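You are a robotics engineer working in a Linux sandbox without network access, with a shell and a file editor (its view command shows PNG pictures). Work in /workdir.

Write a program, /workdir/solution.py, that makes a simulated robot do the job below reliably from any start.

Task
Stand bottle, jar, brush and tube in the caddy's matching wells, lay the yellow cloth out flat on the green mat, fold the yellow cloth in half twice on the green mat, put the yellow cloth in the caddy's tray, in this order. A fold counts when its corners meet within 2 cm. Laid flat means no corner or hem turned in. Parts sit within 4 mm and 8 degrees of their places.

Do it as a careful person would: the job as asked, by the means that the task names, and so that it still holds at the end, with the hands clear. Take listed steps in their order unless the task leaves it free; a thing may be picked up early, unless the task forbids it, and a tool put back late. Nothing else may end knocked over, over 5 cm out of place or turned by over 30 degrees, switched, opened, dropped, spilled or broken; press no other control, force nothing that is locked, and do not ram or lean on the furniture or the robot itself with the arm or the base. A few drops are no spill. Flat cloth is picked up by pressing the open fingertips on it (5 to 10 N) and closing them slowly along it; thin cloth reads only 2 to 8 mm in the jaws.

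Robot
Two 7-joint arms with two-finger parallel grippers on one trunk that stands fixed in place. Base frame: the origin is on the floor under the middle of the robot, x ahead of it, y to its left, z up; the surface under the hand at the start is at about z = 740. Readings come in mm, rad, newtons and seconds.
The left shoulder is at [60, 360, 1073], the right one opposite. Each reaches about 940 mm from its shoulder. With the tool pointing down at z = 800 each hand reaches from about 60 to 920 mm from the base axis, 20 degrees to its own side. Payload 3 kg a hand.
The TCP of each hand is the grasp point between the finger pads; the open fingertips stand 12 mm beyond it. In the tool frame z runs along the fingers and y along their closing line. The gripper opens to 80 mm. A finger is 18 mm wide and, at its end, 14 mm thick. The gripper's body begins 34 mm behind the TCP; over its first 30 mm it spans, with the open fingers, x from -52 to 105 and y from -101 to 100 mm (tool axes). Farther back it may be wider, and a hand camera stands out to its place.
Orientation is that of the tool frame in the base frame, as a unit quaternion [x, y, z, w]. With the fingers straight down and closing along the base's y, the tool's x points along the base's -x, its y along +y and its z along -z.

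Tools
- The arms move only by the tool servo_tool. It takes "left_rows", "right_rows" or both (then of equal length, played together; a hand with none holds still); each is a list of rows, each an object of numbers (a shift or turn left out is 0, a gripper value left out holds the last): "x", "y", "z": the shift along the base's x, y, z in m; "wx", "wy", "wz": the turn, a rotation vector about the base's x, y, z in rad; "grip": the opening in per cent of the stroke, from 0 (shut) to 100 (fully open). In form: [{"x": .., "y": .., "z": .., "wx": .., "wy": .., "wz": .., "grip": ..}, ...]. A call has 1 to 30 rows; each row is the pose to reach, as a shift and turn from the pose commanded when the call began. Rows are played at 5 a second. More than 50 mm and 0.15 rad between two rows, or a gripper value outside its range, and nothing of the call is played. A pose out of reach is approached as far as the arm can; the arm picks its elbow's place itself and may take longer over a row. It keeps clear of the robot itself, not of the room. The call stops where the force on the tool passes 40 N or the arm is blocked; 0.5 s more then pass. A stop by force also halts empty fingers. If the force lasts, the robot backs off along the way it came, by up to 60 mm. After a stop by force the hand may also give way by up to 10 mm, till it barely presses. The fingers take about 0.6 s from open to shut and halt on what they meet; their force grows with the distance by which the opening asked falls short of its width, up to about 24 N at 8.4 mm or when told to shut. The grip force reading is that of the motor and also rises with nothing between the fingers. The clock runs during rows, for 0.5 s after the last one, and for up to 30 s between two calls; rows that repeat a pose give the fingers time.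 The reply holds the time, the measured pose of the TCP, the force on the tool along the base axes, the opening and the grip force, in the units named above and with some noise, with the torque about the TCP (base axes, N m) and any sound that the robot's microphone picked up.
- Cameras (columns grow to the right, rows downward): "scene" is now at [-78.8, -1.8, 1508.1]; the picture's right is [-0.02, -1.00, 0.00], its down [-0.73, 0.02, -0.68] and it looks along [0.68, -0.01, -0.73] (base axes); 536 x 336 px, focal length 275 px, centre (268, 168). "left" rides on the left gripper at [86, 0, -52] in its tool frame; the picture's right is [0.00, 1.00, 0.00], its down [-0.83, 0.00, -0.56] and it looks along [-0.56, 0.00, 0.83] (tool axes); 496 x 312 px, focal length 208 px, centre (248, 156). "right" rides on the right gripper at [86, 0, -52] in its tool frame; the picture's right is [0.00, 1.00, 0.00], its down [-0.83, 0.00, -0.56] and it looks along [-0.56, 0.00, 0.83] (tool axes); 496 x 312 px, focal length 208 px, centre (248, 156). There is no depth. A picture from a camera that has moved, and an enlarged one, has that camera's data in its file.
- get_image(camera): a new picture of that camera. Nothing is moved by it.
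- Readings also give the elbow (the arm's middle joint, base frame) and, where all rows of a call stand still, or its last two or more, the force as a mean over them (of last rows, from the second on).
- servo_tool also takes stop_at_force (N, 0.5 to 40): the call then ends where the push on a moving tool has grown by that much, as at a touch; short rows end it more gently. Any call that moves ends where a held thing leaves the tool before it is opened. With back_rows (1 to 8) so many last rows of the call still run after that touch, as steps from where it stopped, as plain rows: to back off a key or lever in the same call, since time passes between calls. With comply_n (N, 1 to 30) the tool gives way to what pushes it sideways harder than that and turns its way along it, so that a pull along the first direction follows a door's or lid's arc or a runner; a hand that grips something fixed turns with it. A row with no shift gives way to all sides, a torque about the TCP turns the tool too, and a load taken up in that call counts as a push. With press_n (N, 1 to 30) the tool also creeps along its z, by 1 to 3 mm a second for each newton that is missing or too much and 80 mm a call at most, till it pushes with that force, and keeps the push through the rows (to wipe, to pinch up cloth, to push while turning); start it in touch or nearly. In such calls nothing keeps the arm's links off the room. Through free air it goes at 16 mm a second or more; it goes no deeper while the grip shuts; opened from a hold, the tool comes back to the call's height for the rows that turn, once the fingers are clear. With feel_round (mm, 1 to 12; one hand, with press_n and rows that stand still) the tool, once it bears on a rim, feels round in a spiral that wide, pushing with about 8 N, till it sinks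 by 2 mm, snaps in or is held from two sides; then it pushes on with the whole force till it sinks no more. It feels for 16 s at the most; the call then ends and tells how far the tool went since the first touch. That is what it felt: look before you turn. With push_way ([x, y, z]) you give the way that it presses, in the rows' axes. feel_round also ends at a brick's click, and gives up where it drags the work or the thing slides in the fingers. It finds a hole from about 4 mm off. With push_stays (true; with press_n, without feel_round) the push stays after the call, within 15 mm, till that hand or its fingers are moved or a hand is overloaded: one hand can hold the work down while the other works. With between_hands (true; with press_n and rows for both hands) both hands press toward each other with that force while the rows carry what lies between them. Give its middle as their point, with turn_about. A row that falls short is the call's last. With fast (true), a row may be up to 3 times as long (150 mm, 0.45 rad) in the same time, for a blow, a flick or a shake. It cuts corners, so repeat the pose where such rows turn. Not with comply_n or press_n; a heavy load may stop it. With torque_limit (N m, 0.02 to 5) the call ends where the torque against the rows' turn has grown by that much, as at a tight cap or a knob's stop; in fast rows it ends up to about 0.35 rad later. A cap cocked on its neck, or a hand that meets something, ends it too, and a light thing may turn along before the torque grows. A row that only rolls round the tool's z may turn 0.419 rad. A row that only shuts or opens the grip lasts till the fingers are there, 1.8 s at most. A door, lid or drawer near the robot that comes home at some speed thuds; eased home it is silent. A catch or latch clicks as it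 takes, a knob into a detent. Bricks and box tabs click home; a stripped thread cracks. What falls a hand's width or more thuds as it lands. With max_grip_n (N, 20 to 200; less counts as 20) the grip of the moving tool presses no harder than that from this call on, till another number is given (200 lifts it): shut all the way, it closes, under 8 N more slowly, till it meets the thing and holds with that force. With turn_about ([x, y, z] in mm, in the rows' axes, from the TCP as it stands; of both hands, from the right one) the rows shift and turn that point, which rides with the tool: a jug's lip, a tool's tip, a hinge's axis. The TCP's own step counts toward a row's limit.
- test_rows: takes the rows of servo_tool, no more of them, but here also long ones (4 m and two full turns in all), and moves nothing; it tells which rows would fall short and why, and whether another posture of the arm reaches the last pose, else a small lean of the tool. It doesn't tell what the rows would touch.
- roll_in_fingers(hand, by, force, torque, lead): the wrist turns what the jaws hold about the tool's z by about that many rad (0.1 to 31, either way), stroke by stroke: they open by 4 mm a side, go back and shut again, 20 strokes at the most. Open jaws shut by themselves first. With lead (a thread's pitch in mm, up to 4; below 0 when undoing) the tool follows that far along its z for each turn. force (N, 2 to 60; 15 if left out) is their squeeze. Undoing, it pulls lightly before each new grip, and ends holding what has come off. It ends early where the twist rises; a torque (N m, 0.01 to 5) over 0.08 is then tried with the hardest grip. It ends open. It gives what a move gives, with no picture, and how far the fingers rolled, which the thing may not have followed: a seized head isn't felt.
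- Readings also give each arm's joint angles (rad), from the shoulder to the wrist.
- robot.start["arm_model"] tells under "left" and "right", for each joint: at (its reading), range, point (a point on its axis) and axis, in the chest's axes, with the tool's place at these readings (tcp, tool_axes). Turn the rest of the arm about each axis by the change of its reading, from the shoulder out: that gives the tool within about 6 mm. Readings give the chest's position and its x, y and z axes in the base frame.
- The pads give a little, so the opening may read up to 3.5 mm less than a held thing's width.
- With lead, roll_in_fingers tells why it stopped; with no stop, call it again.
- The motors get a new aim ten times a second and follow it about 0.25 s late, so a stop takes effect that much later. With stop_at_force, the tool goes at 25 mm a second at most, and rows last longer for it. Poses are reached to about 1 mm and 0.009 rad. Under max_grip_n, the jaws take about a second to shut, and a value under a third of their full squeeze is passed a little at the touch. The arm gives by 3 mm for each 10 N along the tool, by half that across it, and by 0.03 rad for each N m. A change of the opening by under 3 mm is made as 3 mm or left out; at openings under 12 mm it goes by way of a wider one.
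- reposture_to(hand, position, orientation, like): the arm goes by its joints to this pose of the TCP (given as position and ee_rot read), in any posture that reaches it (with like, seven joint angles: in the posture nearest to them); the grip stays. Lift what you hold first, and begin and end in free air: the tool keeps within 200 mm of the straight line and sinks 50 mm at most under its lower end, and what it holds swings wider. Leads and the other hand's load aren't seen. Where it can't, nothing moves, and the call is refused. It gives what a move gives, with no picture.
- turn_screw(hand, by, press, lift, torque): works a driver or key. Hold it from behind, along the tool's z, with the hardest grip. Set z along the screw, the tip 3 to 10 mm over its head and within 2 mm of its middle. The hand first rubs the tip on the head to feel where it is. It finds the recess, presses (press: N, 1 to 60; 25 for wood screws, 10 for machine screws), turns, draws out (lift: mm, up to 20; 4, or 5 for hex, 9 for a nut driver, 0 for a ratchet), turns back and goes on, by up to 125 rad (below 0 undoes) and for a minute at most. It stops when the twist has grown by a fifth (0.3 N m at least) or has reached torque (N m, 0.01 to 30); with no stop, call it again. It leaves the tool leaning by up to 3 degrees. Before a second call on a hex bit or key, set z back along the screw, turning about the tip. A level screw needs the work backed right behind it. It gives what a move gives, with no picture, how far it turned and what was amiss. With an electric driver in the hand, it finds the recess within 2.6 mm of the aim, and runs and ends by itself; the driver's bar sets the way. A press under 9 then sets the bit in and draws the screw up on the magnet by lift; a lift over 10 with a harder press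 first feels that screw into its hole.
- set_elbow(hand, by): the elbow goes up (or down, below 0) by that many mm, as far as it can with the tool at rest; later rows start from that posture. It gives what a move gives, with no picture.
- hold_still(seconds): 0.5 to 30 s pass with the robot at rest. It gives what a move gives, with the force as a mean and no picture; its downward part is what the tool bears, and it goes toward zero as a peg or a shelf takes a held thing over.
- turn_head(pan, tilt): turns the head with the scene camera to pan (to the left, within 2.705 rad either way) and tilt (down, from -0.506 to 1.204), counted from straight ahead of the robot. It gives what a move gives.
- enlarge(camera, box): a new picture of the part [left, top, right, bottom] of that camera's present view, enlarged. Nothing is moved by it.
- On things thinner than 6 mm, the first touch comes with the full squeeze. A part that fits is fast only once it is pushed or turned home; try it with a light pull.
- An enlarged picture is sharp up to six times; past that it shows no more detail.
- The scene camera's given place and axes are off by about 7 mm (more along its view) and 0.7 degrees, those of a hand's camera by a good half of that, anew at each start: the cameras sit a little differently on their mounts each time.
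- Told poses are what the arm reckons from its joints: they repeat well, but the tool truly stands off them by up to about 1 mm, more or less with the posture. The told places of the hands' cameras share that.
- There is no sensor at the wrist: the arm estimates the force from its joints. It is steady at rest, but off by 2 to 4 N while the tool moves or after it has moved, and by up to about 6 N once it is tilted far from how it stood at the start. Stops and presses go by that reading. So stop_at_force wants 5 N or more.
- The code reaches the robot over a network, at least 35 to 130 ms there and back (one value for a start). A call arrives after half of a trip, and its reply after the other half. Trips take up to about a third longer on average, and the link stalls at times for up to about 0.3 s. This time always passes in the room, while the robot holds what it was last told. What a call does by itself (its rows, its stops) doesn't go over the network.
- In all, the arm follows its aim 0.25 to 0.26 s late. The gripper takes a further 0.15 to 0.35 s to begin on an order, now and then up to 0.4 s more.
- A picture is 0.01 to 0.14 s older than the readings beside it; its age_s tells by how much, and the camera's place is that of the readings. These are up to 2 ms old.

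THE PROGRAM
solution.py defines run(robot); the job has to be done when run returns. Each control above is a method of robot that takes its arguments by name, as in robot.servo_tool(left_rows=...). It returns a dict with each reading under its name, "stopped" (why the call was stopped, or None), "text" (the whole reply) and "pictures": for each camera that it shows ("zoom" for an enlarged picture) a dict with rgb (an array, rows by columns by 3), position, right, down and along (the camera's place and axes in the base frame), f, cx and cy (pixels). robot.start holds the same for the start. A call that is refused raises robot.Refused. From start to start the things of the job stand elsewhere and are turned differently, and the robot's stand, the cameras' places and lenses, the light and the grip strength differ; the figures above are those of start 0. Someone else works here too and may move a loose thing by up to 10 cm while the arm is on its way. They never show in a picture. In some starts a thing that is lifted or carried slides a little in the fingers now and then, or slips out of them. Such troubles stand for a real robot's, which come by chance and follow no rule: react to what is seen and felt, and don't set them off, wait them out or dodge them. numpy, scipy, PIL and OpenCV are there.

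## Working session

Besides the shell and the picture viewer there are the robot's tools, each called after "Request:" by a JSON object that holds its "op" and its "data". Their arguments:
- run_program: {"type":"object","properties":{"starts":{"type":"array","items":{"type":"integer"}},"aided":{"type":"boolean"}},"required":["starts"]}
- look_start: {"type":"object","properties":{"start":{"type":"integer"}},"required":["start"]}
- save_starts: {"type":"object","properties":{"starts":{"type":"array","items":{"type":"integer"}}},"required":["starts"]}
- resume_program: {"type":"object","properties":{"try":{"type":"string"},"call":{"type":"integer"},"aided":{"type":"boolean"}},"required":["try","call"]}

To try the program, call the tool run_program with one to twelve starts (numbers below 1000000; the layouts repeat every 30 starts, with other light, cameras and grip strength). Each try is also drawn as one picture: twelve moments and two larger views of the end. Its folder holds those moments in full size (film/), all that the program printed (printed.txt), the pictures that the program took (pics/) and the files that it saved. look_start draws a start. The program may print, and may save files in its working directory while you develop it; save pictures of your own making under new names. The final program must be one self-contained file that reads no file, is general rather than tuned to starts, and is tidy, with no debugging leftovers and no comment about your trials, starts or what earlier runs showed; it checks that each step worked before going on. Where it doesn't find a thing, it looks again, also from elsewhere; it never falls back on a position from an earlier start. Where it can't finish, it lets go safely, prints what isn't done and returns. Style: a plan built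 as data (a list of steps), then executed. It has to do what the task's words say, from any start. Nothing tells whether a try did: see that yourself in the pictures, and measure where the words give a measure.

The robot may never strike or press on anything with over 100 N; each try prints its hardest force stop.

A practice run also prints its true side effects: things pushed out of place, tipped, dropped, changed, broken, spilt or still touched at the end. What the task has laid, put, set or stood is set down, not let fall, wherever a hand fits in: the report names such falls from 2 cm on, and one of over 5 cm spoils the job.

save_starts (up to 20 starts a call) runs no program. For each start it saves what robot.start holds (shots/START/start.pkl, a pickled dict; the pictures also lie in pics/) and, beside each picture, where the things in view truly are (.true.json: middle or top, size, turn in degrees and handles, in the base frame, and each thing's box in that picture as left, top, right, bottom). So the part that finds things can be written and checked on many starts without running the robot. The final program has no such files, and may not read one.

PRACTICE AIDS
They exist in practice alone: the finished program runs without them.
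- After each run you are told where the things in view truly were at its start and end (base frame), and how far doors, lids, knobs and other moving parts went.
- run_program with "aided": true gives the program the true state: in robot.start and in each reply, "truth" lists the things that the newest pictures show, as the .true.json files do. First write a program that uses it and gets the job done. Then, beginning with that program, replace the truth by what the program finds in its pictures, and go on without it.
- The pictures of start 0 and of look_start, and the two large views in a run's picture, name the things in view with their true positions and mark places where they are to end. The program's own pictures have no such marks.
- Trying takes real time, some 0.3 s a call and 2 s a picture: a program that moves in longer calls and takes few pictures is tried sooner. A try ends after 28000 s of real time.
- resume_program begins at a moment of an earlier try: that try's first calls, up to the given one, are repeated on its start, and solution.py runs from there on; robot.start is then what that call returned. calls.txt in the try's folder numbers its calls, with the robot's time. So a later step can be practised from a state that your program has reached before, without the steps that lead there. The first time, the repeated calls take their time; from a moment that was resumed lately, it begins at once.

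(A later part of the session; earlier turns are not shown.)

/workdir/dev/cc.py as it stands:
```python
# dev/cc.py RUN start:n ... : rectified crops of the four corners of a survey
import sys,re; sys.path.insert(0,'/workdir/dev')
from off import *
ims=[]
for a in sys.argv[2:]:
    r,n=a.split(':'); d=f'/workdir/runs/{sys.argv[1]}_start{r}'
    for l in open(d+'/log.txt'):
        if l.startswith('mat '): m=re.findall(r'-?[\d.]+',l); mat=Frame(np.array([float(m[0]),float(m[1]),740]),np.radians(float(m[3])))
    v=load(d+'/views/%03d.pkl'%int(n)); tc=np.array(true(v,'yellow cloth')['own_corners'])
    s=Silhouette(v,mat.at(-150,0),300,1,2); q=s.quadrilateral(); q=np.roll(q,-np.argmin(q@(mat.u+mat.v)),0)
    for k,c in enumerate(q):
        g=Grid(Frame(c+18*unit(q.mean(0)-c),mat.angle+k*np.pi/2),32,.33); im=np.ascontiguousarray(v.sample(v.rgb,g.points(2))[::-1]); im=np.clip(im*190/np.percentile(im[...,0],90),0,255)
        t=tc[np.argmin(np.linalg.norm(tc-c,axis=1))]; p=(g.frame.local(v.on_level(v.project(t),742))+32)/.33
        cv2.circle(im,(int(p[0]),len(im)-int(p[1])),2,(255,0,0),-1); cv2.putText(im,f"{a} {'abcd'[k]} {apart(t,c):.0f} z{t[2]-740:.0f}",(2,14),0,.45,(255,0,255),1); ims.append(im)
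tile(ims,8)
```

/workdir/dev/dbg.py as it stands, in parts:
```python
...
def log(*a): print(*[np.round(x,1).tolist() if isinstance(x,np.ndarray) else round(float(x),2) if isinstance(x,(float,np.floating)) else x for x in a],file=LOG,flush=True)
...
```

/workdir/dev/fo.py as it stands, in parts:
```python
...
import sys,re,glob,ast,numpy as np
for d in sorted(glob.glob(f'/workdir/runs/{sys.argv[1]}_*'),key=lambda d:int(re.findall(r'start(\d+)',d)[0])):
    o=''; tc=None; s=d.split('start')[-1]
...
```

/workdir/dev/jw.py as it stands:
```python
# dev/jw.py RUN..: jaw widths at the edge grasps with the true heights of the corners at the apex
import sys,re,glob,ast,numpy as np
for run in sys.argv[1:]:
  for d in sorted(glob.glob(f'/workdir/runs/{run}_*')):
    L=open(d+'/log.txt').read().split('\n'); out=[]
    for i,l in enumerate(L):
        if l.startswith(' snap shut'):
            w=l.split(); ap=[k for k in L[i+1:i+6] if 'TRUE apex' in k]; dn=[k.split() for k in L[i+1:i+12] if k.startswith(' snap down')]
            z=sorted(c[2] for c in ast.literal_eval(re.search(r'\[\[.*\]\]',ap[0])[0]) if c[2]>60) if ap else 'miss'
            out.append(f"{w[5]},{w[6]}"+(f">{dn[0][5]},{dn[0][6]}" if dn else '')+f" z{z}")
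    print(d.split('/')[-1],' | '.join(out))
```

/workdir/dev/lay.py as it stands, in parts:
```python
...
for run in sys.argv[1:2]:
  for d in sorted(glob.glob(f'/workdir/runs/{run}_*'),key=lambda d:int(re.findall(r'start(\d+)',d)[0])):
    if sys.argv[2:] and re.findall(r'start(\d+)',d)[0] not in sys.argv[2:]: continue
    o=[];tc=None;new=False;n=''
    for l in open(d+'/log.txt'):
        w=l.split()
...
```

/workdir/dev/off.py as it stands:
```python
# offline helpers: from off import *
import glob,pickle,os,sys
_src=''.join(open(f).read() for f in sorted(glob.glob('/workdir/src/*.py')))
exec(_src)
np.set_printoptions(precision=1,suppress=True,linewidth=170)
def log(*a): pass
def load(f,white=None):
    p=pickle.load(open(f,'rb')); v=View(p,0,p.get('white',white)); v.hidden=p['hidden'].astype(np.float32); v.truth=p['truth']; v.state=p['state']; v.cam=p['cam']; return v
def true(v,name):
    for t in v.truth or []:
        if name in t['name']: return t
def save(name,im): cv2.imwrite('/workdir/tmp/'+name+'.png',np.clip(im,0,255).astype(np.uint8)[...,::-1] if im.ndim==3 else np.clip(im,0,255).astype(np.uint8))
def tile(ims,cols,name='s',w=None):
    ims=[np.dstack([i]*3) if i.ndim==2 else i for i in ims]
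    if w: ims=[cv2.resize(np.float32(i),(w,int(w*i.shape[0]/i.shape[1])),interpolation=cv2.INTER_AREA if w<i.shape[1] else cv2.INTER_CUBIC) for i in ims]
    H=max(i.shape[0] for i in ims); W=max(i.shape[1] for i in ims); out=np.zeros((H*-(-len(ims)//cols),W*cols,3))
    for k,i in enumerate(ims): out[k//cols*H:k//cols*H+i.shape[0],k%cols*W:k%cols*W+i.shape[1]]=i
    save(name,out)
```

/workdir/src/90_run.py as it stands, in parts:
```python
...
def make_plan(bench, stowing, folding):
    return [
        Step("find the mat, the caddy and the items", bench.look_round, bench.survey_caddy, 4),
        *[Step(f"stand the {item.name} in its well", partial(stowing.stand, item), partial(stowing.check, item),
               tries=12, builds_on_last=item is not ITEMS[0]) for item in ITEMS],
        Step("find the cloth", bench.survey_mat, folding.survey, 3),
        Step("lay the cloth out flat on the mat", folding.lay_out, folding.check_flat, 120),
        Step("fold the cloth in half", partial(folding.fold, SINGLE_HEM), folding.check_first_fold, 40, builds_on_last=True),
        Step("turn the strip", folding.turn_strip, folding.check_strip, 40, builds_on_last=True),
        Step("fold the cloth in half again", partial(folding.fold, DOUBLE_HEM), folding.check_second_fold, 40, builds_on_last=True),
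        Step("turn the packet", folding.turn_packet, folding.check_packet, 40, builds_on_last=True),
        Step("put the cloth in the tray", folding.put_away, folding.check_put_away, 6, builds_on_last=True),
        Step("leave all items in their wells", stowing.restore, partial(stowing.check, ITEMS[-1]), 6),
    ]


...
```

```bash
cd /workdir; cat > dev/tl.py <<'EOF'
# dev/tl.py RUN: timeline of each try from the first fold on
import sys,re,glob,ast,numpy as np
for d in sorted(glob.glob(f'/workdir/runs/{sys.argv[1]}_*'),key=lambda d:int(re.findall(r'start(\d+)',d)[0])):
    out=[]; meet=''; rag=''; n=0
    for l in open(d+'/log.txt'):
        if l.startswith(' shape') and 'meet' in l:
            m=ast.literal_eval(re.search(r'meet (\[.*?\])',l)[1]); meet='%d'%(m[1] if m[-1]>200 else m[-1]) if m else '?'; rag=''
        if l.startswith(' ragged'): rag=' r'+l[8:].strip().replace(' ','')
        if l.startswith('ACT'): n+=l.split()[1]=='spread'
        if l.startswith('DONE'):
            w=l.split(); name=' '.join(w[2:])
            if 'tube' in name: out.append('items %.0f'%float(w[1]))
            elif name.startswith('lay'): out.append('\n    FLAT %.0f (%d spreads)'%(float(w[1]),n)); n=0
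            elif name.startswith('fold'): out.append('F%d e%s'%(1+('again' in name),meet))
            elif name.startswith('put'): out.append('TRAY %.0f e%s%s'%(float(w[1]),meet,rag))
        if l.startswith('SETBACK') and not re.search(r'lay the cloth|find the cloth',l):
            if not (out and out[-1].startswith('X') and 'check' in l): out.append('X['+l[8:].strip().replace('the cloth','c')[:125]+f' e{meet}{rag}]')
    print(d.split('start')[-1],' '.join(out))
EOF
python dev/tl.py 058; python dev/lay.py 058 | cut -c1-260
```

```text
60 items 170 
    FLAT 583 (2 spreads) X[633.5 fold c in half : the corners of c do not meet ['check_first_fold', 'check_meeting'] e11 r[7.3,4.8,4.1,10.9]]
61 items 185 
    FLAT 439 (1 spreads) F1 e8 F2 e11 TRAY 638 e10 r[5.9,3.0,4.8,6.1] 
    FLAT 1243 (3 spreads) F1 e13 X[1361.6 fold c in half : the corners of c do not meet ['check_second_fold', 'check_meeting'] e13 r[4.1,2.9,8.3,5.0]]
63 items 181 
    FLAT 1087 (3 spreads) X[1134.2 fold c in half : the corners of c do not meet ['check_first_fold', 'check_meeting'] e13 r[5.4,7.8,8.6,3.9]] 
    FLAT 1417 (1 spreads)
64 items 168 
    FLAT 571 (3 spreads) F1 e16 F2 e166 TRAY 777 e157 r[4.7,5.6,8.9,2.2]
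66 items 190 
    FLAT 397 (2 spreads) F1 e11 F2 e17 TRAY 602 e17 r[5.7,2.9,11.4,6.5] 
    FLAT 1002 (1 spreads) F1 e8 F2 e16 TRAY 1211 e17 r[4.1,2.7,5.4,4.5]
68 items 191 
    FLAT 423 (1 spreads) F1 e23 F2 e25 TRAY 635 e23 r[4.7,1.5,6.5,3.2] 
    FLAT 1195 (2 spreads) F1 e7 F2 e17 TRAY 1406 e15 r[6.3,2.2,2.0,8.3]
73 items 192
77 items 192 
    FLAT 691 (5 spreads) F1 e11 F2 e13 TRAY 898 e19 r[2.7,5.5,9.5,3.0] 
    FLAT 1503 (4 spreads)
78 items 196 
    FLAT 425 (1 spreads) F1 e8 F2 e7 TRAY 635 e11 r[4.3,6.3,4.0,3.6]
80 items 165 
    FLAT 712 (4 spreads) F1 e12 F2 e10 TRAY 920 e11 r[4.9,3.2,1.9,5.6]
84 items 182 
    FLAT 357 (1 spreads) F1 e8 F2 e15 X[569.3 put c in the t : the sides of c measure 148, 153, 153, 179 mm ['check_put_away', 'rectangle'] e20] 
    FLAT 1025 (3 spreads) F1 e8 F2 e9 X[1232.3 put c in the t : the corners of c do not meet ['check_put_away', 'check_meeting'] e15 r[6.1,10.9,4.9,3.8]]
87 items 192 
    FLAT 508 (1 spreads) F1 e6 F2 e10 TRAY 714 e9 r[5.5,2.3,4.2,6.9]
60: SPREAD !a_tip_of_the_cloth_lie [#36:270] SPREAD [#49:578 a^20 b_14 c^79 d_21] NEAR [#57:834 c_41] in [#60:850 c_32] FLIP [#65:564] NEAR [#75:852 b_18] in [#78:817 b^14] SIDE [#86:852 c^15] =FLAT@583
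     SPREAD [#116:579 a_31 b_20 c^52] NEAR [#122:824 a_27] in [#126:831 a_19] SIDE [#132:846 b_19] in [#134:847 b_20] SIDE [#142:799 c_33] in [#146:807 c_26] FLIP [#151:552 b^26] NEAR [#159:847 b^17] in [#161:846 b^16] SIDE [#167:852 c^18] in [#170:834 c^16] S
61: SPREAD [#43:510 a^22 c_155 d_30] NEAR [#49:761 a_43 d_29] in [#55:824 d_16] SIDE [#61:859] =FLAT@439
     =FOLD1@485
     =FOLD2@553
     =TRAY@638
     SPREAD !a_tip_of_the_cloth_lie [#126:344] SPREAD [#138:299] SPREAD [#152:511] NEAR [#158:710 c_21 d^72] in [#163:714 a^45 c_20 d^64] FLIP [#168:530] NEAR [#178:820 b^16 d_20] in [#184:829 b^17 d_17] SIDE [#190:843 c^19] =FLAT@1243
     =FOLD1@1291
     SPREAD !a_tip_of_the_cloth_lie [#230:198]
63: SPREAD [#45:545] NEAR [#51:719 a^29 c_25 d_80] in [#56:724 a^25 d_58] SIDE [#62:697 a_31 b^14 d^67] in [#65:695 a_34 b^16 d^63] SIDE !the_cloth_lies_out_of_ [#67:695 a_35 b^16 d^62] NEAR [#73:696 a_50 b^23 d^90] in [#78:687 a_56 b^22 d_90] SIDE [#84:668 a^
     SPREAD [#172:621] NEAR [#180:829 c_14] in [#186:843] SIDE [#194:848] =FLAT@1417
    
64: SPREAD !an_arm_fell_short_of_i [#36:225] SPREAD !an_arm_fell_short_of_i [#44:244] SPREAD [#56:505] NEAR [#64:826 a^14] in [#69:826] SIDE [#77:842 b^18] =FLAT@571
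     =FOLD1@619
     =FOLD2@689
     =TRAY@777
     SPREAD !the_cloth_slipped_out_ [#146:226] SPREAD !a_tip_of_the_cloth_lie [#151:251] SPREAD [#165:586] NEAR [#171:759 b_22 c_63] in [#177:779 b_15 c_65] FLIP [#184:568 b^15] NEAR !the_cloth_slipped_out_ [#191:196] SPREAD !the_cloth_slipped_out_ [#202:255]
66: SPREAD !the_cloth_slipped_out_ [#38:281] SPREAD [#50:681 a_21 b^25 c^89] NEAR [#56:832 a_14 c_19] =FLAT@397
     =FOLD1@442
     =FOLD2@510
     =TRAY@602
     SPREAD [#124:385] NEAR [#130:795 c^18] in [#137:796] SIDE [#143:845 a^14] in [#145:847 a^14] SIDE [#151:798 a^19] in [#159:837] =FLAT@1002
     =FOLD1@1048
     =FOLD2@1117
     =TRAY@1211
     SPREAD [#221:555 a_51 d_38] NEAR [#227:777 d_83] in [#233:787 c_14 d_70]
68: SPREAD !a_tip_of_the_cloth_lie [#43:639 c^115 d^38] NEAR [#49:818 c_33] in [#52:826] SIDE [#60:847 d_19] =FLAT@423
     =FOLD1@471
     =FOLD2@541
     =TRAY@635
     SPREAD [#128:572 b_25 c_83 d_51] NEAR [#134:585 a^19 c^54 d^56] SPREAD [#146:584 a_18 b_29 c_93 d^18] NEAR [#154:741 c^14 d_18] in [#158:728 b_24 c^29 d_14] FLIP [#163:452] NEAR [#171:686 a^30 b^20 c^24 d_29] in [#176:758 b^24 c^25] SIDE [#182:860] =FLAT@
     =FOLD1@1243
     =FOLD2@1313
     =TRAY@1406
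    
73: SPREAD [#45:436] SPREAD [#57:537 b_64] SPREAD !a_tip_of_the_cloth_lie [#66:404] SPREAD [#78:429] SPREAD !a_tip_of_the_cloth_lie [#88:547 a^37 c^124 d_58] SPREAD [#100:408] SPREAD [#114:526 a^53 b^28 d^100] SPREAD [#128:424] SPREAD [#140:587] NEAR [#146:830
77: SPREAD !stopped_in_row_14_(rig [#44:238] SPREAD !a_tip_of_the_cloth_lie [#53:306] SPREAD [#65:247] SPREAD [#77:407] SPREAD [#89:696 a_16 b^18 c_19] NEAR [#95:840] =FLAT@691
     =FOLD1@739
     =FOLD2@809
     =TRAY@898
     SPREAD !a_tip_of_the_cloth_lie [#160:310] SPREAD [#172:451] SPREAD [#184:597 a_39 c_68] SPREAD [#196:564 b^24 c^3557 d^53] NEAR [#202:791 b^16 c_47] in [#209:807 c_48] FLIP [#214:537 b^33] NEAR [#224:843 d^19] =FLAT@1503
    
78: SPREAD [#43:666 a^17 c_121 d_48] NEAR [#51:787 a^33 c_51] in [#57:856] =FLAT@425
     =FOLD1@473
     =FOLD2@544
     =TRAY@635
     SPREAD !a_tip_of_the_cloth_lie [#126:350] SPREAD !a_tip_of_the_cloth_lie [#136:219] SPREAD [#151:471] SPREAD [#165:521 a^23 b_16 c_111 d^98] SPREAD !a_tip_of_the_cloth_lie [#174:666 b^28 c_14 d_49] NEAR !the_cloth_is_no_longer [#177:666 b^27 c_14 d_49] SP
80: SPREAD [#43:332] SPREAD !an_arm_fell_short_of_i [#50:164] SPREAD [#65:353] SPREAD [#77:522 b^33 c^54 d^16] NEAR [#83:811 b^14 d_22] in [#89:819] SIDE [#97:838 a^17] =FLAT@712
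     =FOLD1@761
     =FOLD2@831
     =TRAY@920
     SPREAD [#167:570 a^15 b_40 c_75 d_14] SPREAD [#179:618 a_47 b^25 c_63] SPREAD [#192:558 a_17 b_31 c_93] NEAR [#198:741 a_16 d_57] in [#204:752 d_48] FLIP [#209:545] NEAR [#217:813 b_14 c_42]
84: SPREAD [#45:522 a^50 c_85 d_170] NEAR [#53:851] =FLAT@357
     =FOLD1@406
     =FOLD2@476
     SPREAD !a_tip_of_the_cloth_lie [#119:421] SPREAD !a_tip_of_the_cloth_lie [#125:180] SPREAD [#137:619 b_23 c^78 d_15] NEAR [#143:747 c^32 d_14] in [#147:787 b_15 c^15 d_16] FLIP [#154:528 b_17] NEAR [#164:833 b^15] =FLAT@1025
     =FOLD1@1073
     =FOLD2@1142
     SPREAD [#233:394] NEAR [#239:401] NEAR [#245:375]
87: SPREAD [#43:678 b^14 c^74 d_21] NEAR [#49:800] in [#53:818] SIDE [#59:827 d_18] in [#63:854] SIDE [#71:857] =FLAT@508
     =FOLD1@556
     =FOLD2@626
     =TRAY@714
     SPREAD [#139:490 b^33 c^124 d^55] SPREAD [#154:610 a^24 c_86 d_32] NEAR [#160:703 a^21 c^17 d_93] in [#166:721 a^15 c^15 d_93] SIDE [#174:650 a_86 d^66] in [#177:627 a_74 b^25 d^62] NEAR [#183:660 a_84 b^18 d^73] in [#189:647 a_92 b^14 c^19 d^68] NEAR [#1
```

```bash
cd /workdir; python dev/fd.py 058 64 68 84 | cut -c1-200; python dev/jw.py 058; python dev/fe.py 058
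```

```text
64 #79 seen [[-250, -153], [41, -152]] true -250,-153,1 26,-154,12 | slid -291,-211,1 -13,-218,-22 | shut -290,-211,8 -22,-218,11 | apex -290,-179,148 -22,-178,158
     far seen [[-271, -11], [22, -28]] true -264,-13,13 22,-30,4 | down -268,-21,16 1,-37,24 / -269,-12,5 22,-7,4 | end -269,-8,5 9,-11,10 / -269,-9,3 23,-6,2
64 #95 seen [[-236, -179], [-76, -180]] true -88,-167,9 -83,-179,3 | slid -96,-216,6 -91,-225,-11 | shut -102,-214,18 -98,-226,17 | apex -239,-151,41 -100,-178,167
     far seen [[-236, -22], [-81, -26]] true -88,-22,4 -86,-23,5 | down -223,-112,6 -98,-39,37 / -86,-21,5 -86,-21,7 | end -224,-112,7 -92,-18,7 / -87,-20,3 -86,-20,5
64 #114 seen [[-229, -174], [-78, -168]] true -88,-168,5 -88,-166,3 | slid -94,-225,-10 -95,-223,-11 | shut -97,-226,19 -96,-223,15 | apex -98,-151,208 -97,-151,204
     far seen [] true -202,-145,69 -97,-150,206 | down -373,-98,40 -373,-98,36 / -474,-5,11 -373,-96,38 | end -372,-122,9 -373,-122,6 / -468,2,10 -373,-122,11
68 #62 seen [[-268, -155], [21, -172]] true -267,-149,6 23,-168,1 | slid -288,-229,1 -2,-226,-12 | shut -288,-228,14 -11,-231,16 | apex -288,-185,158 -11,-187,162
     far seen [[-284, -20], [2, -26]] true -272,-32,1 2,-28,8 | down -284,-25,26 -4,-35,31 / -272,-23,0 4,-13,7 | end -284,-5,6 -1,-4,10 / -272,-23,1 6,-4,5
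68 #78 seen [[-239, -183], [-83, -181]] true -89,-175,10 -88,-180,5 | slid -86,-227,-3 -87,-231,-13 | shut -91,-231,15 -91,-233,16 | apex -91,-187,159 -92,-187,164
     far seen [[-229, -21], [-83, -33]] true -101,-47,1 -83,-34,5 | down -87,-48,33 -88,-47,38 / -100,-39,1 -83,-25,4 | end -81,-25,4 -82,-25,12 / -100,-37,1 -83,-24,1
68 #97 seen [[-240, -178], [-85, -177]] true -91,-174,4 -91,-174,13 | slid -91,-231,-8 -91,-235,0 | shut -95,-235,20 -98,-238,23 | apex -94,-160,206 -97,-158,210
     far seen [] true -105,-161,185 -92,-161,204 | down -368,-104,43 -370,-103,46 / -378,-100,21 -365,-104,40 | end -367,-129,10 -371,-129,19 / -382,-114,5 -366,-130,5
68 #184 seen [[-277, -157], [13, -178]] true -273,-158,10 9,-173,13 | slid -288,-228,-15 -8,-231,0 | shut -286,-230,16 -5,-229,15 | apex -286,-185,162 -6,-187,159
     far seen [[-290, -18], [1, -24]] true -291,-24,9 1,-25,1 | down -284,-23,30 -2,-31,29 / -288,-6,1 4,-8,1 | end -286,-2,1 1,-10,3 / -291,-7,1 3,-8,1
68 #200 seen [[-235, -186], [-80, -181]] true -86,-177,3 -84,-180,1 | slid -90,-225,-14 -87,-219,-20 | shut -93,-233,11 -88,-223,3 | apex -93,-189,164 -88,-192,151
     far seen [[-232, -21], [-83, -29]] true -88,-25,1 -83,-30,2 | down -91,-42,35 -86,-49,24 / -87,-24,1 -83,-28,1 | end -88,-19,16 -84,-23,17 / -89,-23,1 -84,-27,1
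68 #219 seen [[-241, -174], [-93, -179]] true -104,-177,1 -100,-177,18 | slid -98,-231,-8 -93,-235,13 | shut -99,-233,18 -94,-236,22 | apex -99,-161,206 -93,-159,209
     far seen [] true -94,-161,198 -87,-160,205 | down -373,-103,40 -367,-102,44 / -368,-102,32 -361,-103,40 | end -367,-127,6 -362,-125,18 / -366,-123,5 -356,-124,16
84 #55 seen [[-270, -166], [17, -161]] true -271,-161,4 16,-158,3 | slid -286,-225,-6 -1,-219,1 | shut -281,-227,16 0,-218,11 | apex -282,-181,162 0,-180,154
     far seen [[-298, -22], [-2, -23]] true -294,-26,5 -4,-27,1 | down -285,-28,30 -2,-31,23 / -295,-13,1 -2,-17,1 | end -290,-11,2 -1,2,8 / -297,-15,1 -4,2,1
84 #71 seen [[-238, -182], [-80, -182]] true -88,-182,7 -88,-180,1 | slid -90,-229,-6 -90,-221,-14 | shut -96,-230,20 -94,-225,16 | apex -95,-181,168 -93,-182,163
     far seen [[-238, -21], [-82, -27]] true -89,-23,1 -86,-31,2 | down -96,-39,41 -94,-41,37 / -88,-17,3 -86,-23,3 | end -90,-10,1 -86,-21,9 / -87,-17,2 -84,-24,2
84 #90 seen [[-237, -174], [-80, -176]] true -100,-177,2 -94,-174,2 | slid -100,-228,-8 -93,-226,-6 | shut -103,-228,19 -98,-227,17 | apex -103,-154,207 -97,-154,206
     far seen [] true -101,-153,208 -88,-153,203 | down -375,-96,41 -369,-95,40 / -373,-94,43 -361,-93,37 | end -368,-122,7 -366,-133,6 / -366,-116,14 -357,-115,6
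84 #166 seen [[-272, -159], [17, -160]] true -272,-156,7 19,-156,7 | slid -291,-223,-4 -4,-226,0 | shut -289,-223,15 -5,-225,15 | apex -290,-180,158 -6,-180,162
     far seen [[-288, -22], [6, -21]] true -286,-25,8 4,-24,1 | down -284,-30,27 1,-28,30 / -282,-10,7 4,-5,2 | end -286,5,6 4,-1,7 / -285,7,5 7,4,1
84 #182 seen [[-237, -182], [-80, -185]] true -90,-182,7 -84,-185,1 | slid -91,-225,-5 -88,-223,-15 | shut -97,-228,17 -92,-228,17 | apex -96,-180,166 -91,-181,168
     far seen [[-237, -19], [-84, -31]] true -89,-30,6 -87,-31,5 | down -97,-44,37 -92,-45,39 / -86,-28,6 -83,-29,5 | end -88,-21,7 -84,-25,9 / -85,-28,6 -83,-28,5
84 #201 seen [[-234, -176], [-81, -175]] true -91,-175,5 -90,-175,10 | slid -93,-228,-10 -93,-231,0 | shut -96,-228,17 -95,-230,21 | apex -97,-154,209 -95,-153,211
     far seen [] true -95,-154,207 -90,-153,206 | down -371,-97,43 -369,-95,45 / -369,-95,41 -363,-95,40 | end -366,-135,10 -362,-124,12 / -363,-131,8 -357,-123,8
058_start60 1.8,1.8>1.8,1.8 z[155, 169]
058_start61 1.9,1.9>1.9,1.9 z[157, 161] | 2.4,2.7>2.4,2.4 z[159, 163] | 6.2,4.6>4.9,4.6 z[200, 201, 203, 207] | 2.7,1.9>2.4,1.9 z[140, 157] | 2.4,2.4>2.4,2.4 z[158, 164]
058_start63 2.1,1.8>2.1,1.8 z[157, 161]
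058_start64 2.0,2.8>2.0,2.8 z[148, 158] | 2.6,2.1>2.6,2.0 z[167] | 6.0,3.7>5.9,3.7 z[69, 204, 206, 208]
058_start66 2.2,2.2>2.2,1.8 z[149, 158] | 2.5,2.5>2.2,2.5 z[163, 165] | 6.8,4.3>6.1,4.3 z[200, 203, 210, 210] | 2.2,2.5>2.2,2.5 z[147, 156] | 2.9,2.5>2.5,2.5 z[166, 166] | 5.0,4.3>4.7,4.3 z[204, 204, 206, 210]
058_start68 1.9,1.9>1.9,1.9 z[158, 162] | 2.2,2.9>2.2,2.6 z[159, 164] | 5.8,4.5>5.4,4.8 z[185, 204, 206, 210] | 1.9,1.9>1.9,1.9 z[159, 162] | 2.2,11.2>2.2,10.9 z[151, 164] | 4.5,4.2>4.2,4.2 z[198, 205, 206, 209]
058_start73 
058_start77 1.9,1.9>1.9,1.9 z[160, 167] | 2.3,2.7>2.3,2.3 z[159, 163] | 5.3,4.2>4.6,3.8 z[190, 203, 207, 209]
058_start78 1.9,1.9>1.9,1.9 z[162, 163] | 2.4,2.6>2.4,2.6 z[167, 168] | 5.1,4.2>4.5,4.2 z[208, 209, 212, 213]
058_start80 1.8,1.8>1.8,1.8 z[161, 165] | 2.1,2.6>2.1,2.3 z[167, 167] | 4.9,3.9>4.7,3.9 z[205, 205, 210, 213]
058_start84 1.9,1.9>1.9,1.9 z[154, 162] | 2.3,2.7>1.9,2.7 z[163, 168] | 3.8,3.8>3.8,3.8 z[203, 206, 207, 208] | 1.9,1.9>1.9,1.9 z[158, 162] | 2.3,2.3>2.3,2.7 z[166, 168] | 3.8,4.2>3.4,3.8 z[206, 207, 209, 211]
058_start87 2.1,1.8>2.1,1.8 z[158, 163] | 2.1,2.4>2.1,2.4 z[163, 165] | 6.0,3.9>5.1,3.9 z[207, 208, 210, 214]
1 058_60  slide uv   -3   12   -1   20 | then    3    2 | depth   26   12 | end uvz    6    5    8   -2    2    5
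1 058_61  slide uv    0   14   -1   16 | then    0    3 | depth   18   14 | end uvz    1    5    4   -5   -4    4
1 058_61  slide uv   -1   22   -1   17 | then    9   12 | depth   -3   14 | end uvz   10    6    2    5   -2    0
1 058_63  slide uv   -3   17    0   15 | then   13    3 | depth   18   14 | end uvz    4   -3    2    0    1   13
1 058_64  slide uv   -5    1    0   23 | then    3    1 | depth    5   15 | end uvz    0    1    2  -14   -5    8
1 058_66  slide uv    1   16    2   12 | then    3    7 | depth    6   15 | end uvz    1  -11    0   -3   -4    3
1 058_66  slide uv    0    9    0   16 | then    1    3 | depth   13    4 | end uvz    1   -1    2   -4   -6    3
1 058_68  slide uv    0    9    2   15 | then    0    9 | depth   15   19 | end uvz  -12   18    5   -7    0    5
1 058_68  slide uv    3   18    3   17 | then   -1    0 | depth   19   16 | end uvz    5    5    0   -2   -2    2
1 058_77  slide uv   -4   16    0   13 | then    0   12 | depth   17   24 | end uvz    3   -2    3   -6   -2    9
1 058_78  slide uv   -2   19   -1   12 | then    2    3 | depth   19   20 | end uvz    5   -3    6   -3   -3    2
1 058_80  slide uv    0   19    0   15 | then    0    2 | depth   22   18 | end uvz   10    0    7   -2    0    2
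1 058_84  slide uv   -1   13    2   10 | then   -2   19 | depth   19   11 | end uvz    7    4    1    3    0    7
1 058_84  slide uv    4   15    0   19 | then   17    9 | depth   15   19 | end uvz   -1   -2    1   -3   -5    6
1 058_87  slide uv    0   14    1   16 | then    1    8 | depth   15   20 | end uvz   -1   -4    5   -5    0    4
2 058_61  slide uv    1    5    1    5 | then    0    1 | depth   16   20 | end uvz   -1    2    6    0    3    8
2 058_61  slide uv    1    9    1   12 | then    0    1 | depth   21   15 | end uvz    5   -3    7   -1   -2    5
2 058_64  slide uv    2    1    0    2 | then    1    1 | depth -102   24 | end uvz -137  -92    4   -6    2    2
2 058_66  slide uv    1   10    2    8 | then    1    1 | depth   20   22 | end uvz   10   -8    5   -5   -7   14
2 058_66  slide uv   -1   13    0   12 | then    3    2 | depth   23   23 | end uvz   -7   -3    3    0   -9   13
2 058_68  slide uv    1    8    0    9 | then    2    1 | depth   16   21 | end uvz   19   12    3    1   -1   11
2 058_68  slide uv    1    1    0    2 | then    1    1 | depth   21    8 | end uvz    1    4   15    0    4   16
2 058_77  slide uv    0    7    1    7 | then    2    1 | depth   16   20 | end uvz   -4   -4    3   -3   -5   11
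2 058_78  slide uv   -1    8    0    7 | then    3    2 | depth   24   25 | end uvz    0    4    4   -2   -2    6
2 058_80  slide uv   -1    5    0    3 | then    1    0 | depth   24   24 | end uvz    2    8    5    2   -1   10
2 058_84  slide uv    1    6    0    8 | then    0   -1 | depth   25   20 | end uvz   -3    7   -1   -2    3    7
2 058_84  slide uv    3    2    4    2 | then    0    1 | depth   23   25 | end uvz   -3    7    1   -1    3    4
2 058_87  slide uv    1    5    0    5 | then    4    5 | depth   22   20 | end uvz    4   -1    8    1    1    3
```

```bash
cd /workdir; for d in runs/058_*; do grep -B3 "^DONE.*lay the cloth" $d/log.txt | grep -E "TRUE|shape|sharp" | sed 's/.*sides/sides/; s/meet.*area/area/; s/ *TRUE survey \(#[0-9]*\).*/\1/' | paste - - - | sed "s|^|${d#runs/} |"; done | cut -c1-220; python dev/cc.py 058 64:77 68:60 60:86 61:190 66:56 77:224 80:97 84:164
```

```text
058_start60 #86	sides [298.0, 299.0, 286.0, 281.0] stray 8 gaps [8.0, 5.0, 0.0, 1.0] trueoff [12.0, 4.0, 15.0, 2.0] area 852	 sharp [72.4, 69.8, 71.4, 68.2]
058_start61 #61	sides [298.0, 292.0, 288.0, 293.0] stray 6 gaps [5.0, 3.0, 4.0, 3.0] trueoff [6.0, 2.0, 4.0, 5.0] area 859	 sharp [71.4, 71.4, 73.4, 69.3]
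058_start61 #190	sides [285.0, 300.0, 293.0, 284.0] stray 8 gaps [4.0, 2.0, 7.0, 2.0] trueoff [1.0, 8.0, 20.0, 8.0] area 843	 sharp [71.4, 74.5, 70.8, 75.5]
058_start63 #141	sides [293.0, 291.0, 296.0, 289.0] stray 7 gaps [5.0, 1.0, 7.0, 3.0] trueoff [5.0, 1.0, 13.0, 2.0] area 857	 sharp [70.3, 71.9, 67.7, 67.7]
058_start63 #194	sides [288.0, 297.0, 291.0, 287.0] stray 7 gaps [2.0, 6.0, 1.0, 10.0] trueoff [4.0, 5.0, 5.0, 11.0] area 848	 sharp [72.9, 72.9, 77.1, 66.1]
058_start64 #77	sides [295.0, 281.0, 293.0, 293.0] stray 11 gaps [4.0, 6.0, 3.0, 1.0] trueoff [3.0, 18.0, 4.0, 1.0] area 842	 sharp [71.9, 67.7, 72.9, 74.0]
058_start66 #56	sides [288.0, 291.0, 287.0, 289.0] stray 12 gaps [10.0, 4.0, 8.0, 4.0] trueoff [15.0, 2.0, 19.0, 2.0] area 832	 sharp [68.8, 71.4, 68.2, 76.0]
058_start66 #159	sides [290.0, 285.0, 285.0, 295.0] stray 8 gaps [5.0, 10.0, 4.0, 1.0] trueoff [6.0, 13.0, 7.0, 6.0] area 837	 sharp [70.8, 67.7, 71.9, 74.5]
058_start68 #60	sides [288.0, 291.0, 289.0, 293.0] stray 8 gaps [6.0, 1.0, 0.0, 9.0] trueoff [3.0, 5.0, 7.0, 19.0] area 847	 sharp [71.9, 71.9, 73.4, 70.8]
058_start68 #182	sides [293.0, 291.0, 293.0, 292.0] stray 4 gaps [4.0, 4.0, 2.0, 0.0] trueoff [8.0, 4.0, 3.0, 7.0] area 860	 sharp [71.4, 67.7, 68.2, 70.8]
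058_start77 #95	sides [289.0, 280.0, 291.0, 297.0] stray 7 gaps [8.0, 5.0, 1.0, 6.0] trueoff [8.0, 10.0, 3.0, 8.0] area 840	 sharp [70.8, 71.9, 67.2, 70.3]
058_start77 #224	sides [289.0, 282.0, 288.0, 296.0] stray 11 gaps [1.0, 3.0, 6.0, 7.0] trueoff [7.0, 2.0, 5.0, 20.0] area 843	 sharp [71.4, 71.9, 71.4, 69.3]
058_start78 #57	sides [292.0, 291.0, 287.0, 300.0] stray 9 gaps [9.0, 7.0, 2.0, 5.0] trueoff [5.0, 1.0, 10.0, 10.0] area 856	 sharp [71.4, 72.4, 71.4, 66.7]
058_start80 #97	sides [293.0, 293.0, 289.0, 281.0] stray 9 gaps [7.0, 1.0, 1.0, 6.0] trueoff [17.0, 1.0, 5.0, 7.0] area 838	 sharp [69.3, 73.4, 72.9, 70.8]
058_start84 #53	sides [285.0, 293.0, 294.0, 294.0] stray 6 gaps [6.0, 6.0, 8.0, 3.0] trueoff [8.0, 5.0, 4.0, 5.0] area 851	 sharp [70.3, 69.3, 65.6, 71.9]
058_start84 #164	sides [283.0, 290.0, 286.0, 291.0] stray 15 gaps [8.0, 1.0, 4.0, 1.0] trueoff [9.0, 15.0, 2.0, 3.0] area 833	 sharp [71.4, 72.9, 67.7, 76.0]
058_start87 #71	sides [295.0, 292.0, 291.0, 291.0] stray 7 gaps [3.0, 2.0, 4.0, 1.0] trueoff [4.0, 3.0, 3.0, 4.0] area 857	 sharp [70.8, 70.3, 69.3, 74.0]
```

View /workdir/tmp/s.png

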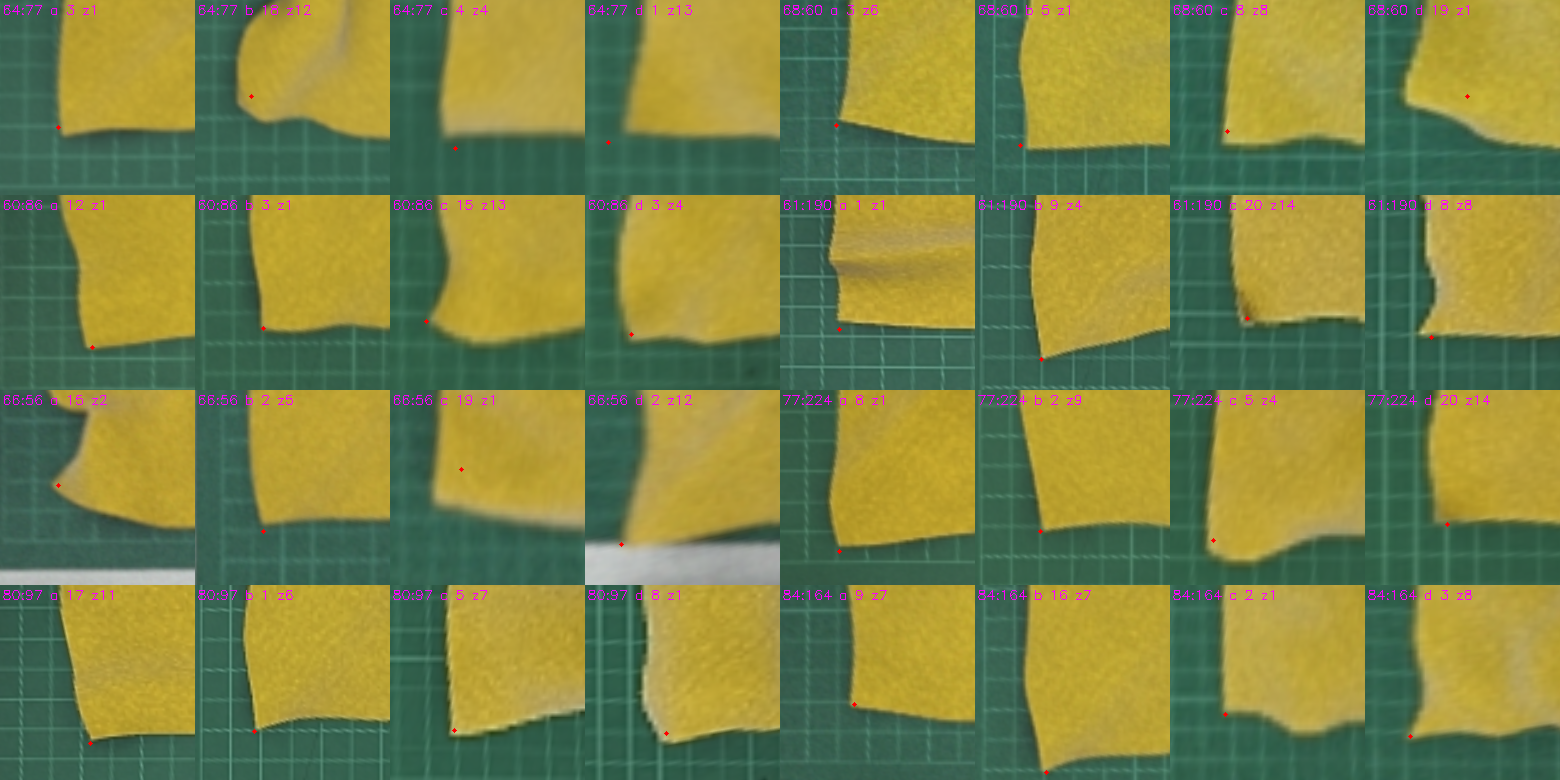

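```bash
cd /workdir; cat > dev/pa.py <<'EOF'
# dev/pa.py RUN..: layers (bottom to top) at the stack corner before and after the put-away, against the bottom one
import sys,re,glob,ast,numpy as np
A=[]
for run in sys.argv[1:]:
 for d in sorted(glob.glob(f'/workdir/runs/{run}_*')):
    s=d.split('start')[-1]; L=open(d+'/log.txt').read().split('\n'); order=None
    for i,l in enumerate(L):
        if l.startswith(' hem'):
            T={}; far=[]
            for k in L[i+1:i+24]:
                if 'TRUE' in k and k.split()[1] not in T: T[k.split()[1]]=np.array(ast.literal_eval(re.search(r'\[\[.*\]\]',k)[0]))
                if k.startswith(' far'): far.append(1)
                if k.startswith(' snap folded') or k.startswith('SETBACK'): break
            if 'folded' not in T: continue
            c=T['hem']; o=np.argsort(c[:,1])
            if np.ptp(c[:,0])>200: top1=set(o[:2]); continue
            if far: near,fr=set(o[:2]),set(o[2:]); order=[*(fr-top1),*(fr&top1),*(near&top1),*(near-top1)]; continue
            if len(order)!=4: continue
            r=[(T[t][order]-T[t][order[0]])[1:] for t in('hem','shut','down','folded')]
            if np.abs(r[0]).max()>40: continue
            f=lambda a:' '.join('%3d'%x for x in np.ravel(a)); A.append(r)
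            print(f"{run}_{s:3} v: {f(r[0][:,1])} | shut {f(r[1][:,1])} | down z {f(r[2][:,2])} | end {f(r[3][:,1])}   u: {f(r[0][:,0])} | {f(r[3][:,0])}   z: {f(r[0][:,2])} | {f(r[3][:,2])}")
A=np.array(A); np.set_printoptions(precision=1,suppress=True); print('before',np.median(A[:,0],0).T,'after',np.median(A[:,3],0).T,'sd',A[:,3].std(0).T,sep='\n')
EOF
python dev/pa.py 057 058
```

```text
057_34  v:   0   2   1 | shut  -2  -2  -6 | down z   1   1   7 | end   2   5   1   u:   1   0  -2 |   0  -1  -5   z:   1   6   7 |   2   9  10
057_35  v:   6   9   5 | shut   4   6  -2 | down z  -6  -6   3 | end   7   9   4   u:   2  -2   1 |   2  -2  -5   z:  -2   0   3 |  -2   0   3
057_38  v:   1  10   5 | shut   0   7   1 | down z  -1  -8  -1 | end  13  26  19   u:  -4   3  -5 |   5  13   5   z:   2   9   8 |   5  10  13
057_39  v:   0   4   3 | shut  -2   1  -3 | down z   2  -2   4 | end   1   7   5   u:   1   4   3 |   3   6   1   z:   1   7  12 |   1   9  14
057_39  v:   6   1   4 | shut   3  -2   0 | down z  -4   1   0 | end   6   5   9   u:   0   0  -3 |   2   3  -4   z:   2   5   6 |  -1   3   8
057_40  v:  -2   1   1 | shut  -7 -14 -14 | down z   9  14  18 | end   2   3   1   u:   0   7   1 |   3   6  -1   z:   5   4   8 |   0   1   7
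057_42  v:   3   7   6 | shut   2   4   6 | down z  -3  -5   1 | end   4  12  10   u:  -2  -2  -1 |  -2   0  -3   z:   3   8  11 |   4   7  14
057_45  v:   0   1  -1 | shut  -2  -2  -5 | down z   1   2   5 | end  -2   0  -1   u:   1  -1  -4 |   2   0  -5   z:   2   4   7 |   2   4   8
057_48  v:   4  14   5 | shut   1   6  -6 | down z   2  31  25 | end   0  -5  75   u: -12  -2 -12 |  24 105  72   z:   2   7   9 |   2   1  27
057_48  v:  -7  -6 -17 | shut -25 -16 -28 | down z   2  31  25 | end   0  -5  75   u: -10  -1 -14 |  24 105  72   z:   8  25  20 |   2   1  27
057_54  v:   1   6   5 | shut  -2   1  -2 | down z   1  -2   3 | end   2  12   9   u:   0   2   4 |   2   2  -1   z:   1   7  13 |   4   8  11
057_54  v:  13   4   5 | shut   9   0   0 | down z -11   0   1 | end  10   6   4   u:  -2  -6  -6 |   2   6   1   z:   0   5   9 |  -7  -2   2
057_57  v:   3   3  19 | shut   0   0  13 | down z  -1  -1 -13 | end   7   8  14   u:   0  -4 -22 |  -1  -3 -16   z:   2   4  17 |   2   6  23
058_61  v:  -3   1  -2 | shut  -4  -1  -7 | down z   2   0   7 | end  -2   4   1   u:   0   2   3 |   2   3   2   z:   3   6  11 |   2   5  10
058_66  v:  12   2   4 | shut   8  -1   5 | down z  -9   1   1 | end  11   4   8   u:   0  -6  -8 |   0  -4  -9   z:   1   6  15 |  -2   3  12
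058_66  v:   1   8   1 | shut  -2   0  -1 | down z   1   0   8 | end   2   5   3   u:   0  -3  -9 |   1  -2  -9   z:   2   6  14 |   4   5  15
058_68  v: -16 -17 -17 | shut -17 -19 -22 | down z  19  22  25 | end -16 -15 -15   u:  14  14  14 |  16  15  11   z:   0   3  12 |   0   5  14
058_68  v:  -5  -1  -5 | shut  -6  -4  -9 | down z   8   8  12 | end  -4  -1  -2   u:  -4   3   0 |  -1  10   4   z:   0  15  17 |   1  11  13
058_77  v:   2   5   2 | shut -14 -12 -17 | down z  17  13  20 | end   7  14  13   u:  -2  -6  -6 |   6   3   1   z:   2   5  12 |   5   7  13
058_78  v:   4   4   2 | shut   2   1  -2 | down z  -3  -1   3 | end   4   6   6   u:  -3   1  -2 |   3   9   3   z:   2   6   6 |   1   4   6
058_80  v:  -1  -3  -3 | shut  -1  -6  -7 | down z   0   5   8 | end   0   0  -1   u:  -7   1  -1 |  -6   0  -5   z:   2   7  10 |   2   6  10
058_84  v:  -3   3   0 | shut  -1   1  -2 | down z   1  -3   3 | end  11  18  17   u:  -6   7  -3 |  -2   9   0   z:   0  -1   7 |   1   0   8
058_84  v:   1   5   0 | shut   1   2  -2 | down z  -2  -3   2 | end   4  12  11   u:   0   5   1 |   3   9   4   z:   1   3   5 |  -2  -2   2
058_87  v:   3   0  -3 | shut   1  -3  -1 | down z  -1   2   7 | end   4   7   4   u:   0   0  -1 |   1   0  -3   z:   2   3   9 |   0   1   8
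before
[[ 0.   0.  -2. ]
 [ 1.   3.   1.5]
 [ 2.   6.   9.5]]
after
[[ 2.   3.  -0.5]
 [ 3.   5.5  5.5]
 [ 1.5  4.5 10.5]]
sd
[[ 7.2 28.4 21. ]
 [ 5.9  8.  20.4]
 [ 2.6  3.7  6.5]]
```

```bash
cd /workdir; cat dev/lay.py; python dev/lay.py 058 > tmp/l58.txt; python dev/lay.py 057 > tmp/l57.txt; python dev/lay.py 054 > tmp/l54.txt; cat tmp/l5[478].txt | grep -o "SPREAD [^ ]*" | sed 's/\[#[0-9]*:\([0-9]\).*/area \1/' | sort | uniq -c; grep -h "^SETBACK.*lay the" runs/05[478]_*/log.txt | grep -v check_flat | cut -d: -f2- | sed 's/[0-9.]\+/N/g' | cut -c1-140 | sort | uniq -c | sort -rn | head -30
```

```text
# dev/lay.py RUN: actions and, per survey, area + corner offsets (^ over, _ under)
import sys,re,glob,ast,numpy as np
for run in sys.argv[1:2]:
  for d in sorted(glob.glob(f'/workdir/runs/{run}_*'),key=lambda d:int(re.findall(r'start(\d+)',d)[0])):
    if sys.argv[2:] and re.findall(r'start(\d+)',d)[0] not in sys.argv[2:]: continue
    o=[];tc=None;new=False;n=''
    for l in open(d+'/log.txt'):
        w=l.split()
        if l.startswith('ACT'): o.append(w[1].upper() if 'iron' not in l else 'i'+w[1][-1]); new=True
        elif 'TRUE survey' in l: tc=np.array(ast.literal_eval(re.search(r'\[\[.*\]\]',l)[0])); n=w[2]
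        elif l.startswith(' shape') and new:
            new=False; a=int(w[-1]); t=f'{n}:{a}'
            if l.startswith(' shape [') and a>480:
                q=np.array(ast.literal_eval(re.search(r'\[\[.*?\]\]',l)[0])); D=np.linalg.norm(tc[:,None,:2]-q[None],axis=2)
                t+=''.join(' %s%s%d'%('abcd'[k],'^' if tc[D[:,k].argmin(),2]>2 else '_',D[:,k].min()) for k in (range(2) if 'FLIP' in [x for x in o if x[0] not in '[i'][-1:] else range(4)) if D[:,k].min()>14)
            o.append('['+t+']')
        elif l.startswith('STOP') and '40 N' in l: o.append('**40N@'+w[1])
        elif l.startswith('SETBACK') and 'check_' not in l: o.append('!'+l.split(' : ')[1][:22].replace(' ','_'))
        elif l.startswith('DONE') and 'cloth' in l and 'find' not in l: o.append('=%s@%.0f\n    '%({'lay':'FLAT','put':'TRAY'}.get(w[2],'FOLD2' if 'again' in l else 'FOLD1'),float(w[1])))
    print(d.split('start')[-1]+':',' '.join(o))
      1 SPREAD !a_tip_of_the_cloth_cou
     32 SPREAD !a_tip_of_the_cloth_lie
      7 SPREAD !an_arm_fell_short_of_i
      1 SPREAD !stopped_in_row_14_(rig
      1 SPREAD !stopped_in_row_18_(rig
      4 SPREAD !the_cloth_slipped_out_
      2 SPREAD !the_end_of_the_cloth_i
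      1 SPREAD **40N@1027.1
      1 SPREAD **40N@1135.5
      1 SPREAD **40N@1246.8
      1 SPREAD **40N@692.8
      1 SPREAD **40N@804.2
      1 SPREAD **40N@852.8
      1 SPREAD **40N@915.3
      4 SPREAD area 2
     16 SPREAD area 3
     24 SPREAD area 4
     53 SPREAD area 5
     23 SPREAD area 6
      1 SPREAD area 7
     32  a tip of the cloth lies out of reach ['lay_out', 'spread', 'find_an_edge']
      7  an arm fell short of its aim ['lay_out', 'spread', 'find_an_edge']
      6  the cloth is no longer where it lay ['lay_out', 'throw_near_edge', 'throw_flat']
      6  the cloth could not be pinched up ['lay_out', 'spread', 'find_an_edge']
      5  the cloth lies out of reach ['lay_out', 'throw_side', 'throw_flat']
      2  the end of the cloth is out of sight ['lay_out', 'spread', 'find_an_edge']
      2  the cloth slipped out of the fingers ['lay_out', 'throw_near_edge', 'throw_flat']
      2  the cloth slipped out of the fingers ['lay_out', 'spread', 'trail_side']
      2  the cloth slipped out of the fingers ['lay_out', 'spread', 'find_an_edge']
      2  stopped in row N (right hand): the held thing left the tool; the comm ['lay_out', 'spread', 'trail_side']
      1  the cloth slipped out of the fingers ['lay_out', 'throw_turned_over', 'throw_near_edge']
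      1  the cloth lies out of reach ['lay_out', 'throw_turned_over', 'throw_near_edge']
      1  the cloth lies out of reach ['lay_out', 'throw_near_edge', 'throw_flat']
      1  an arm fell short of its aim ['lay_out', 'throw_turned_over', 'throw_near_edge']
      1  an arm fell short of its aim ['lay_out', 'throw_near_edge', 'throw_flat']
      1  a tip of the cloth could not be pinched up ['lay_out', 'spread', 'find_an_edge']
```

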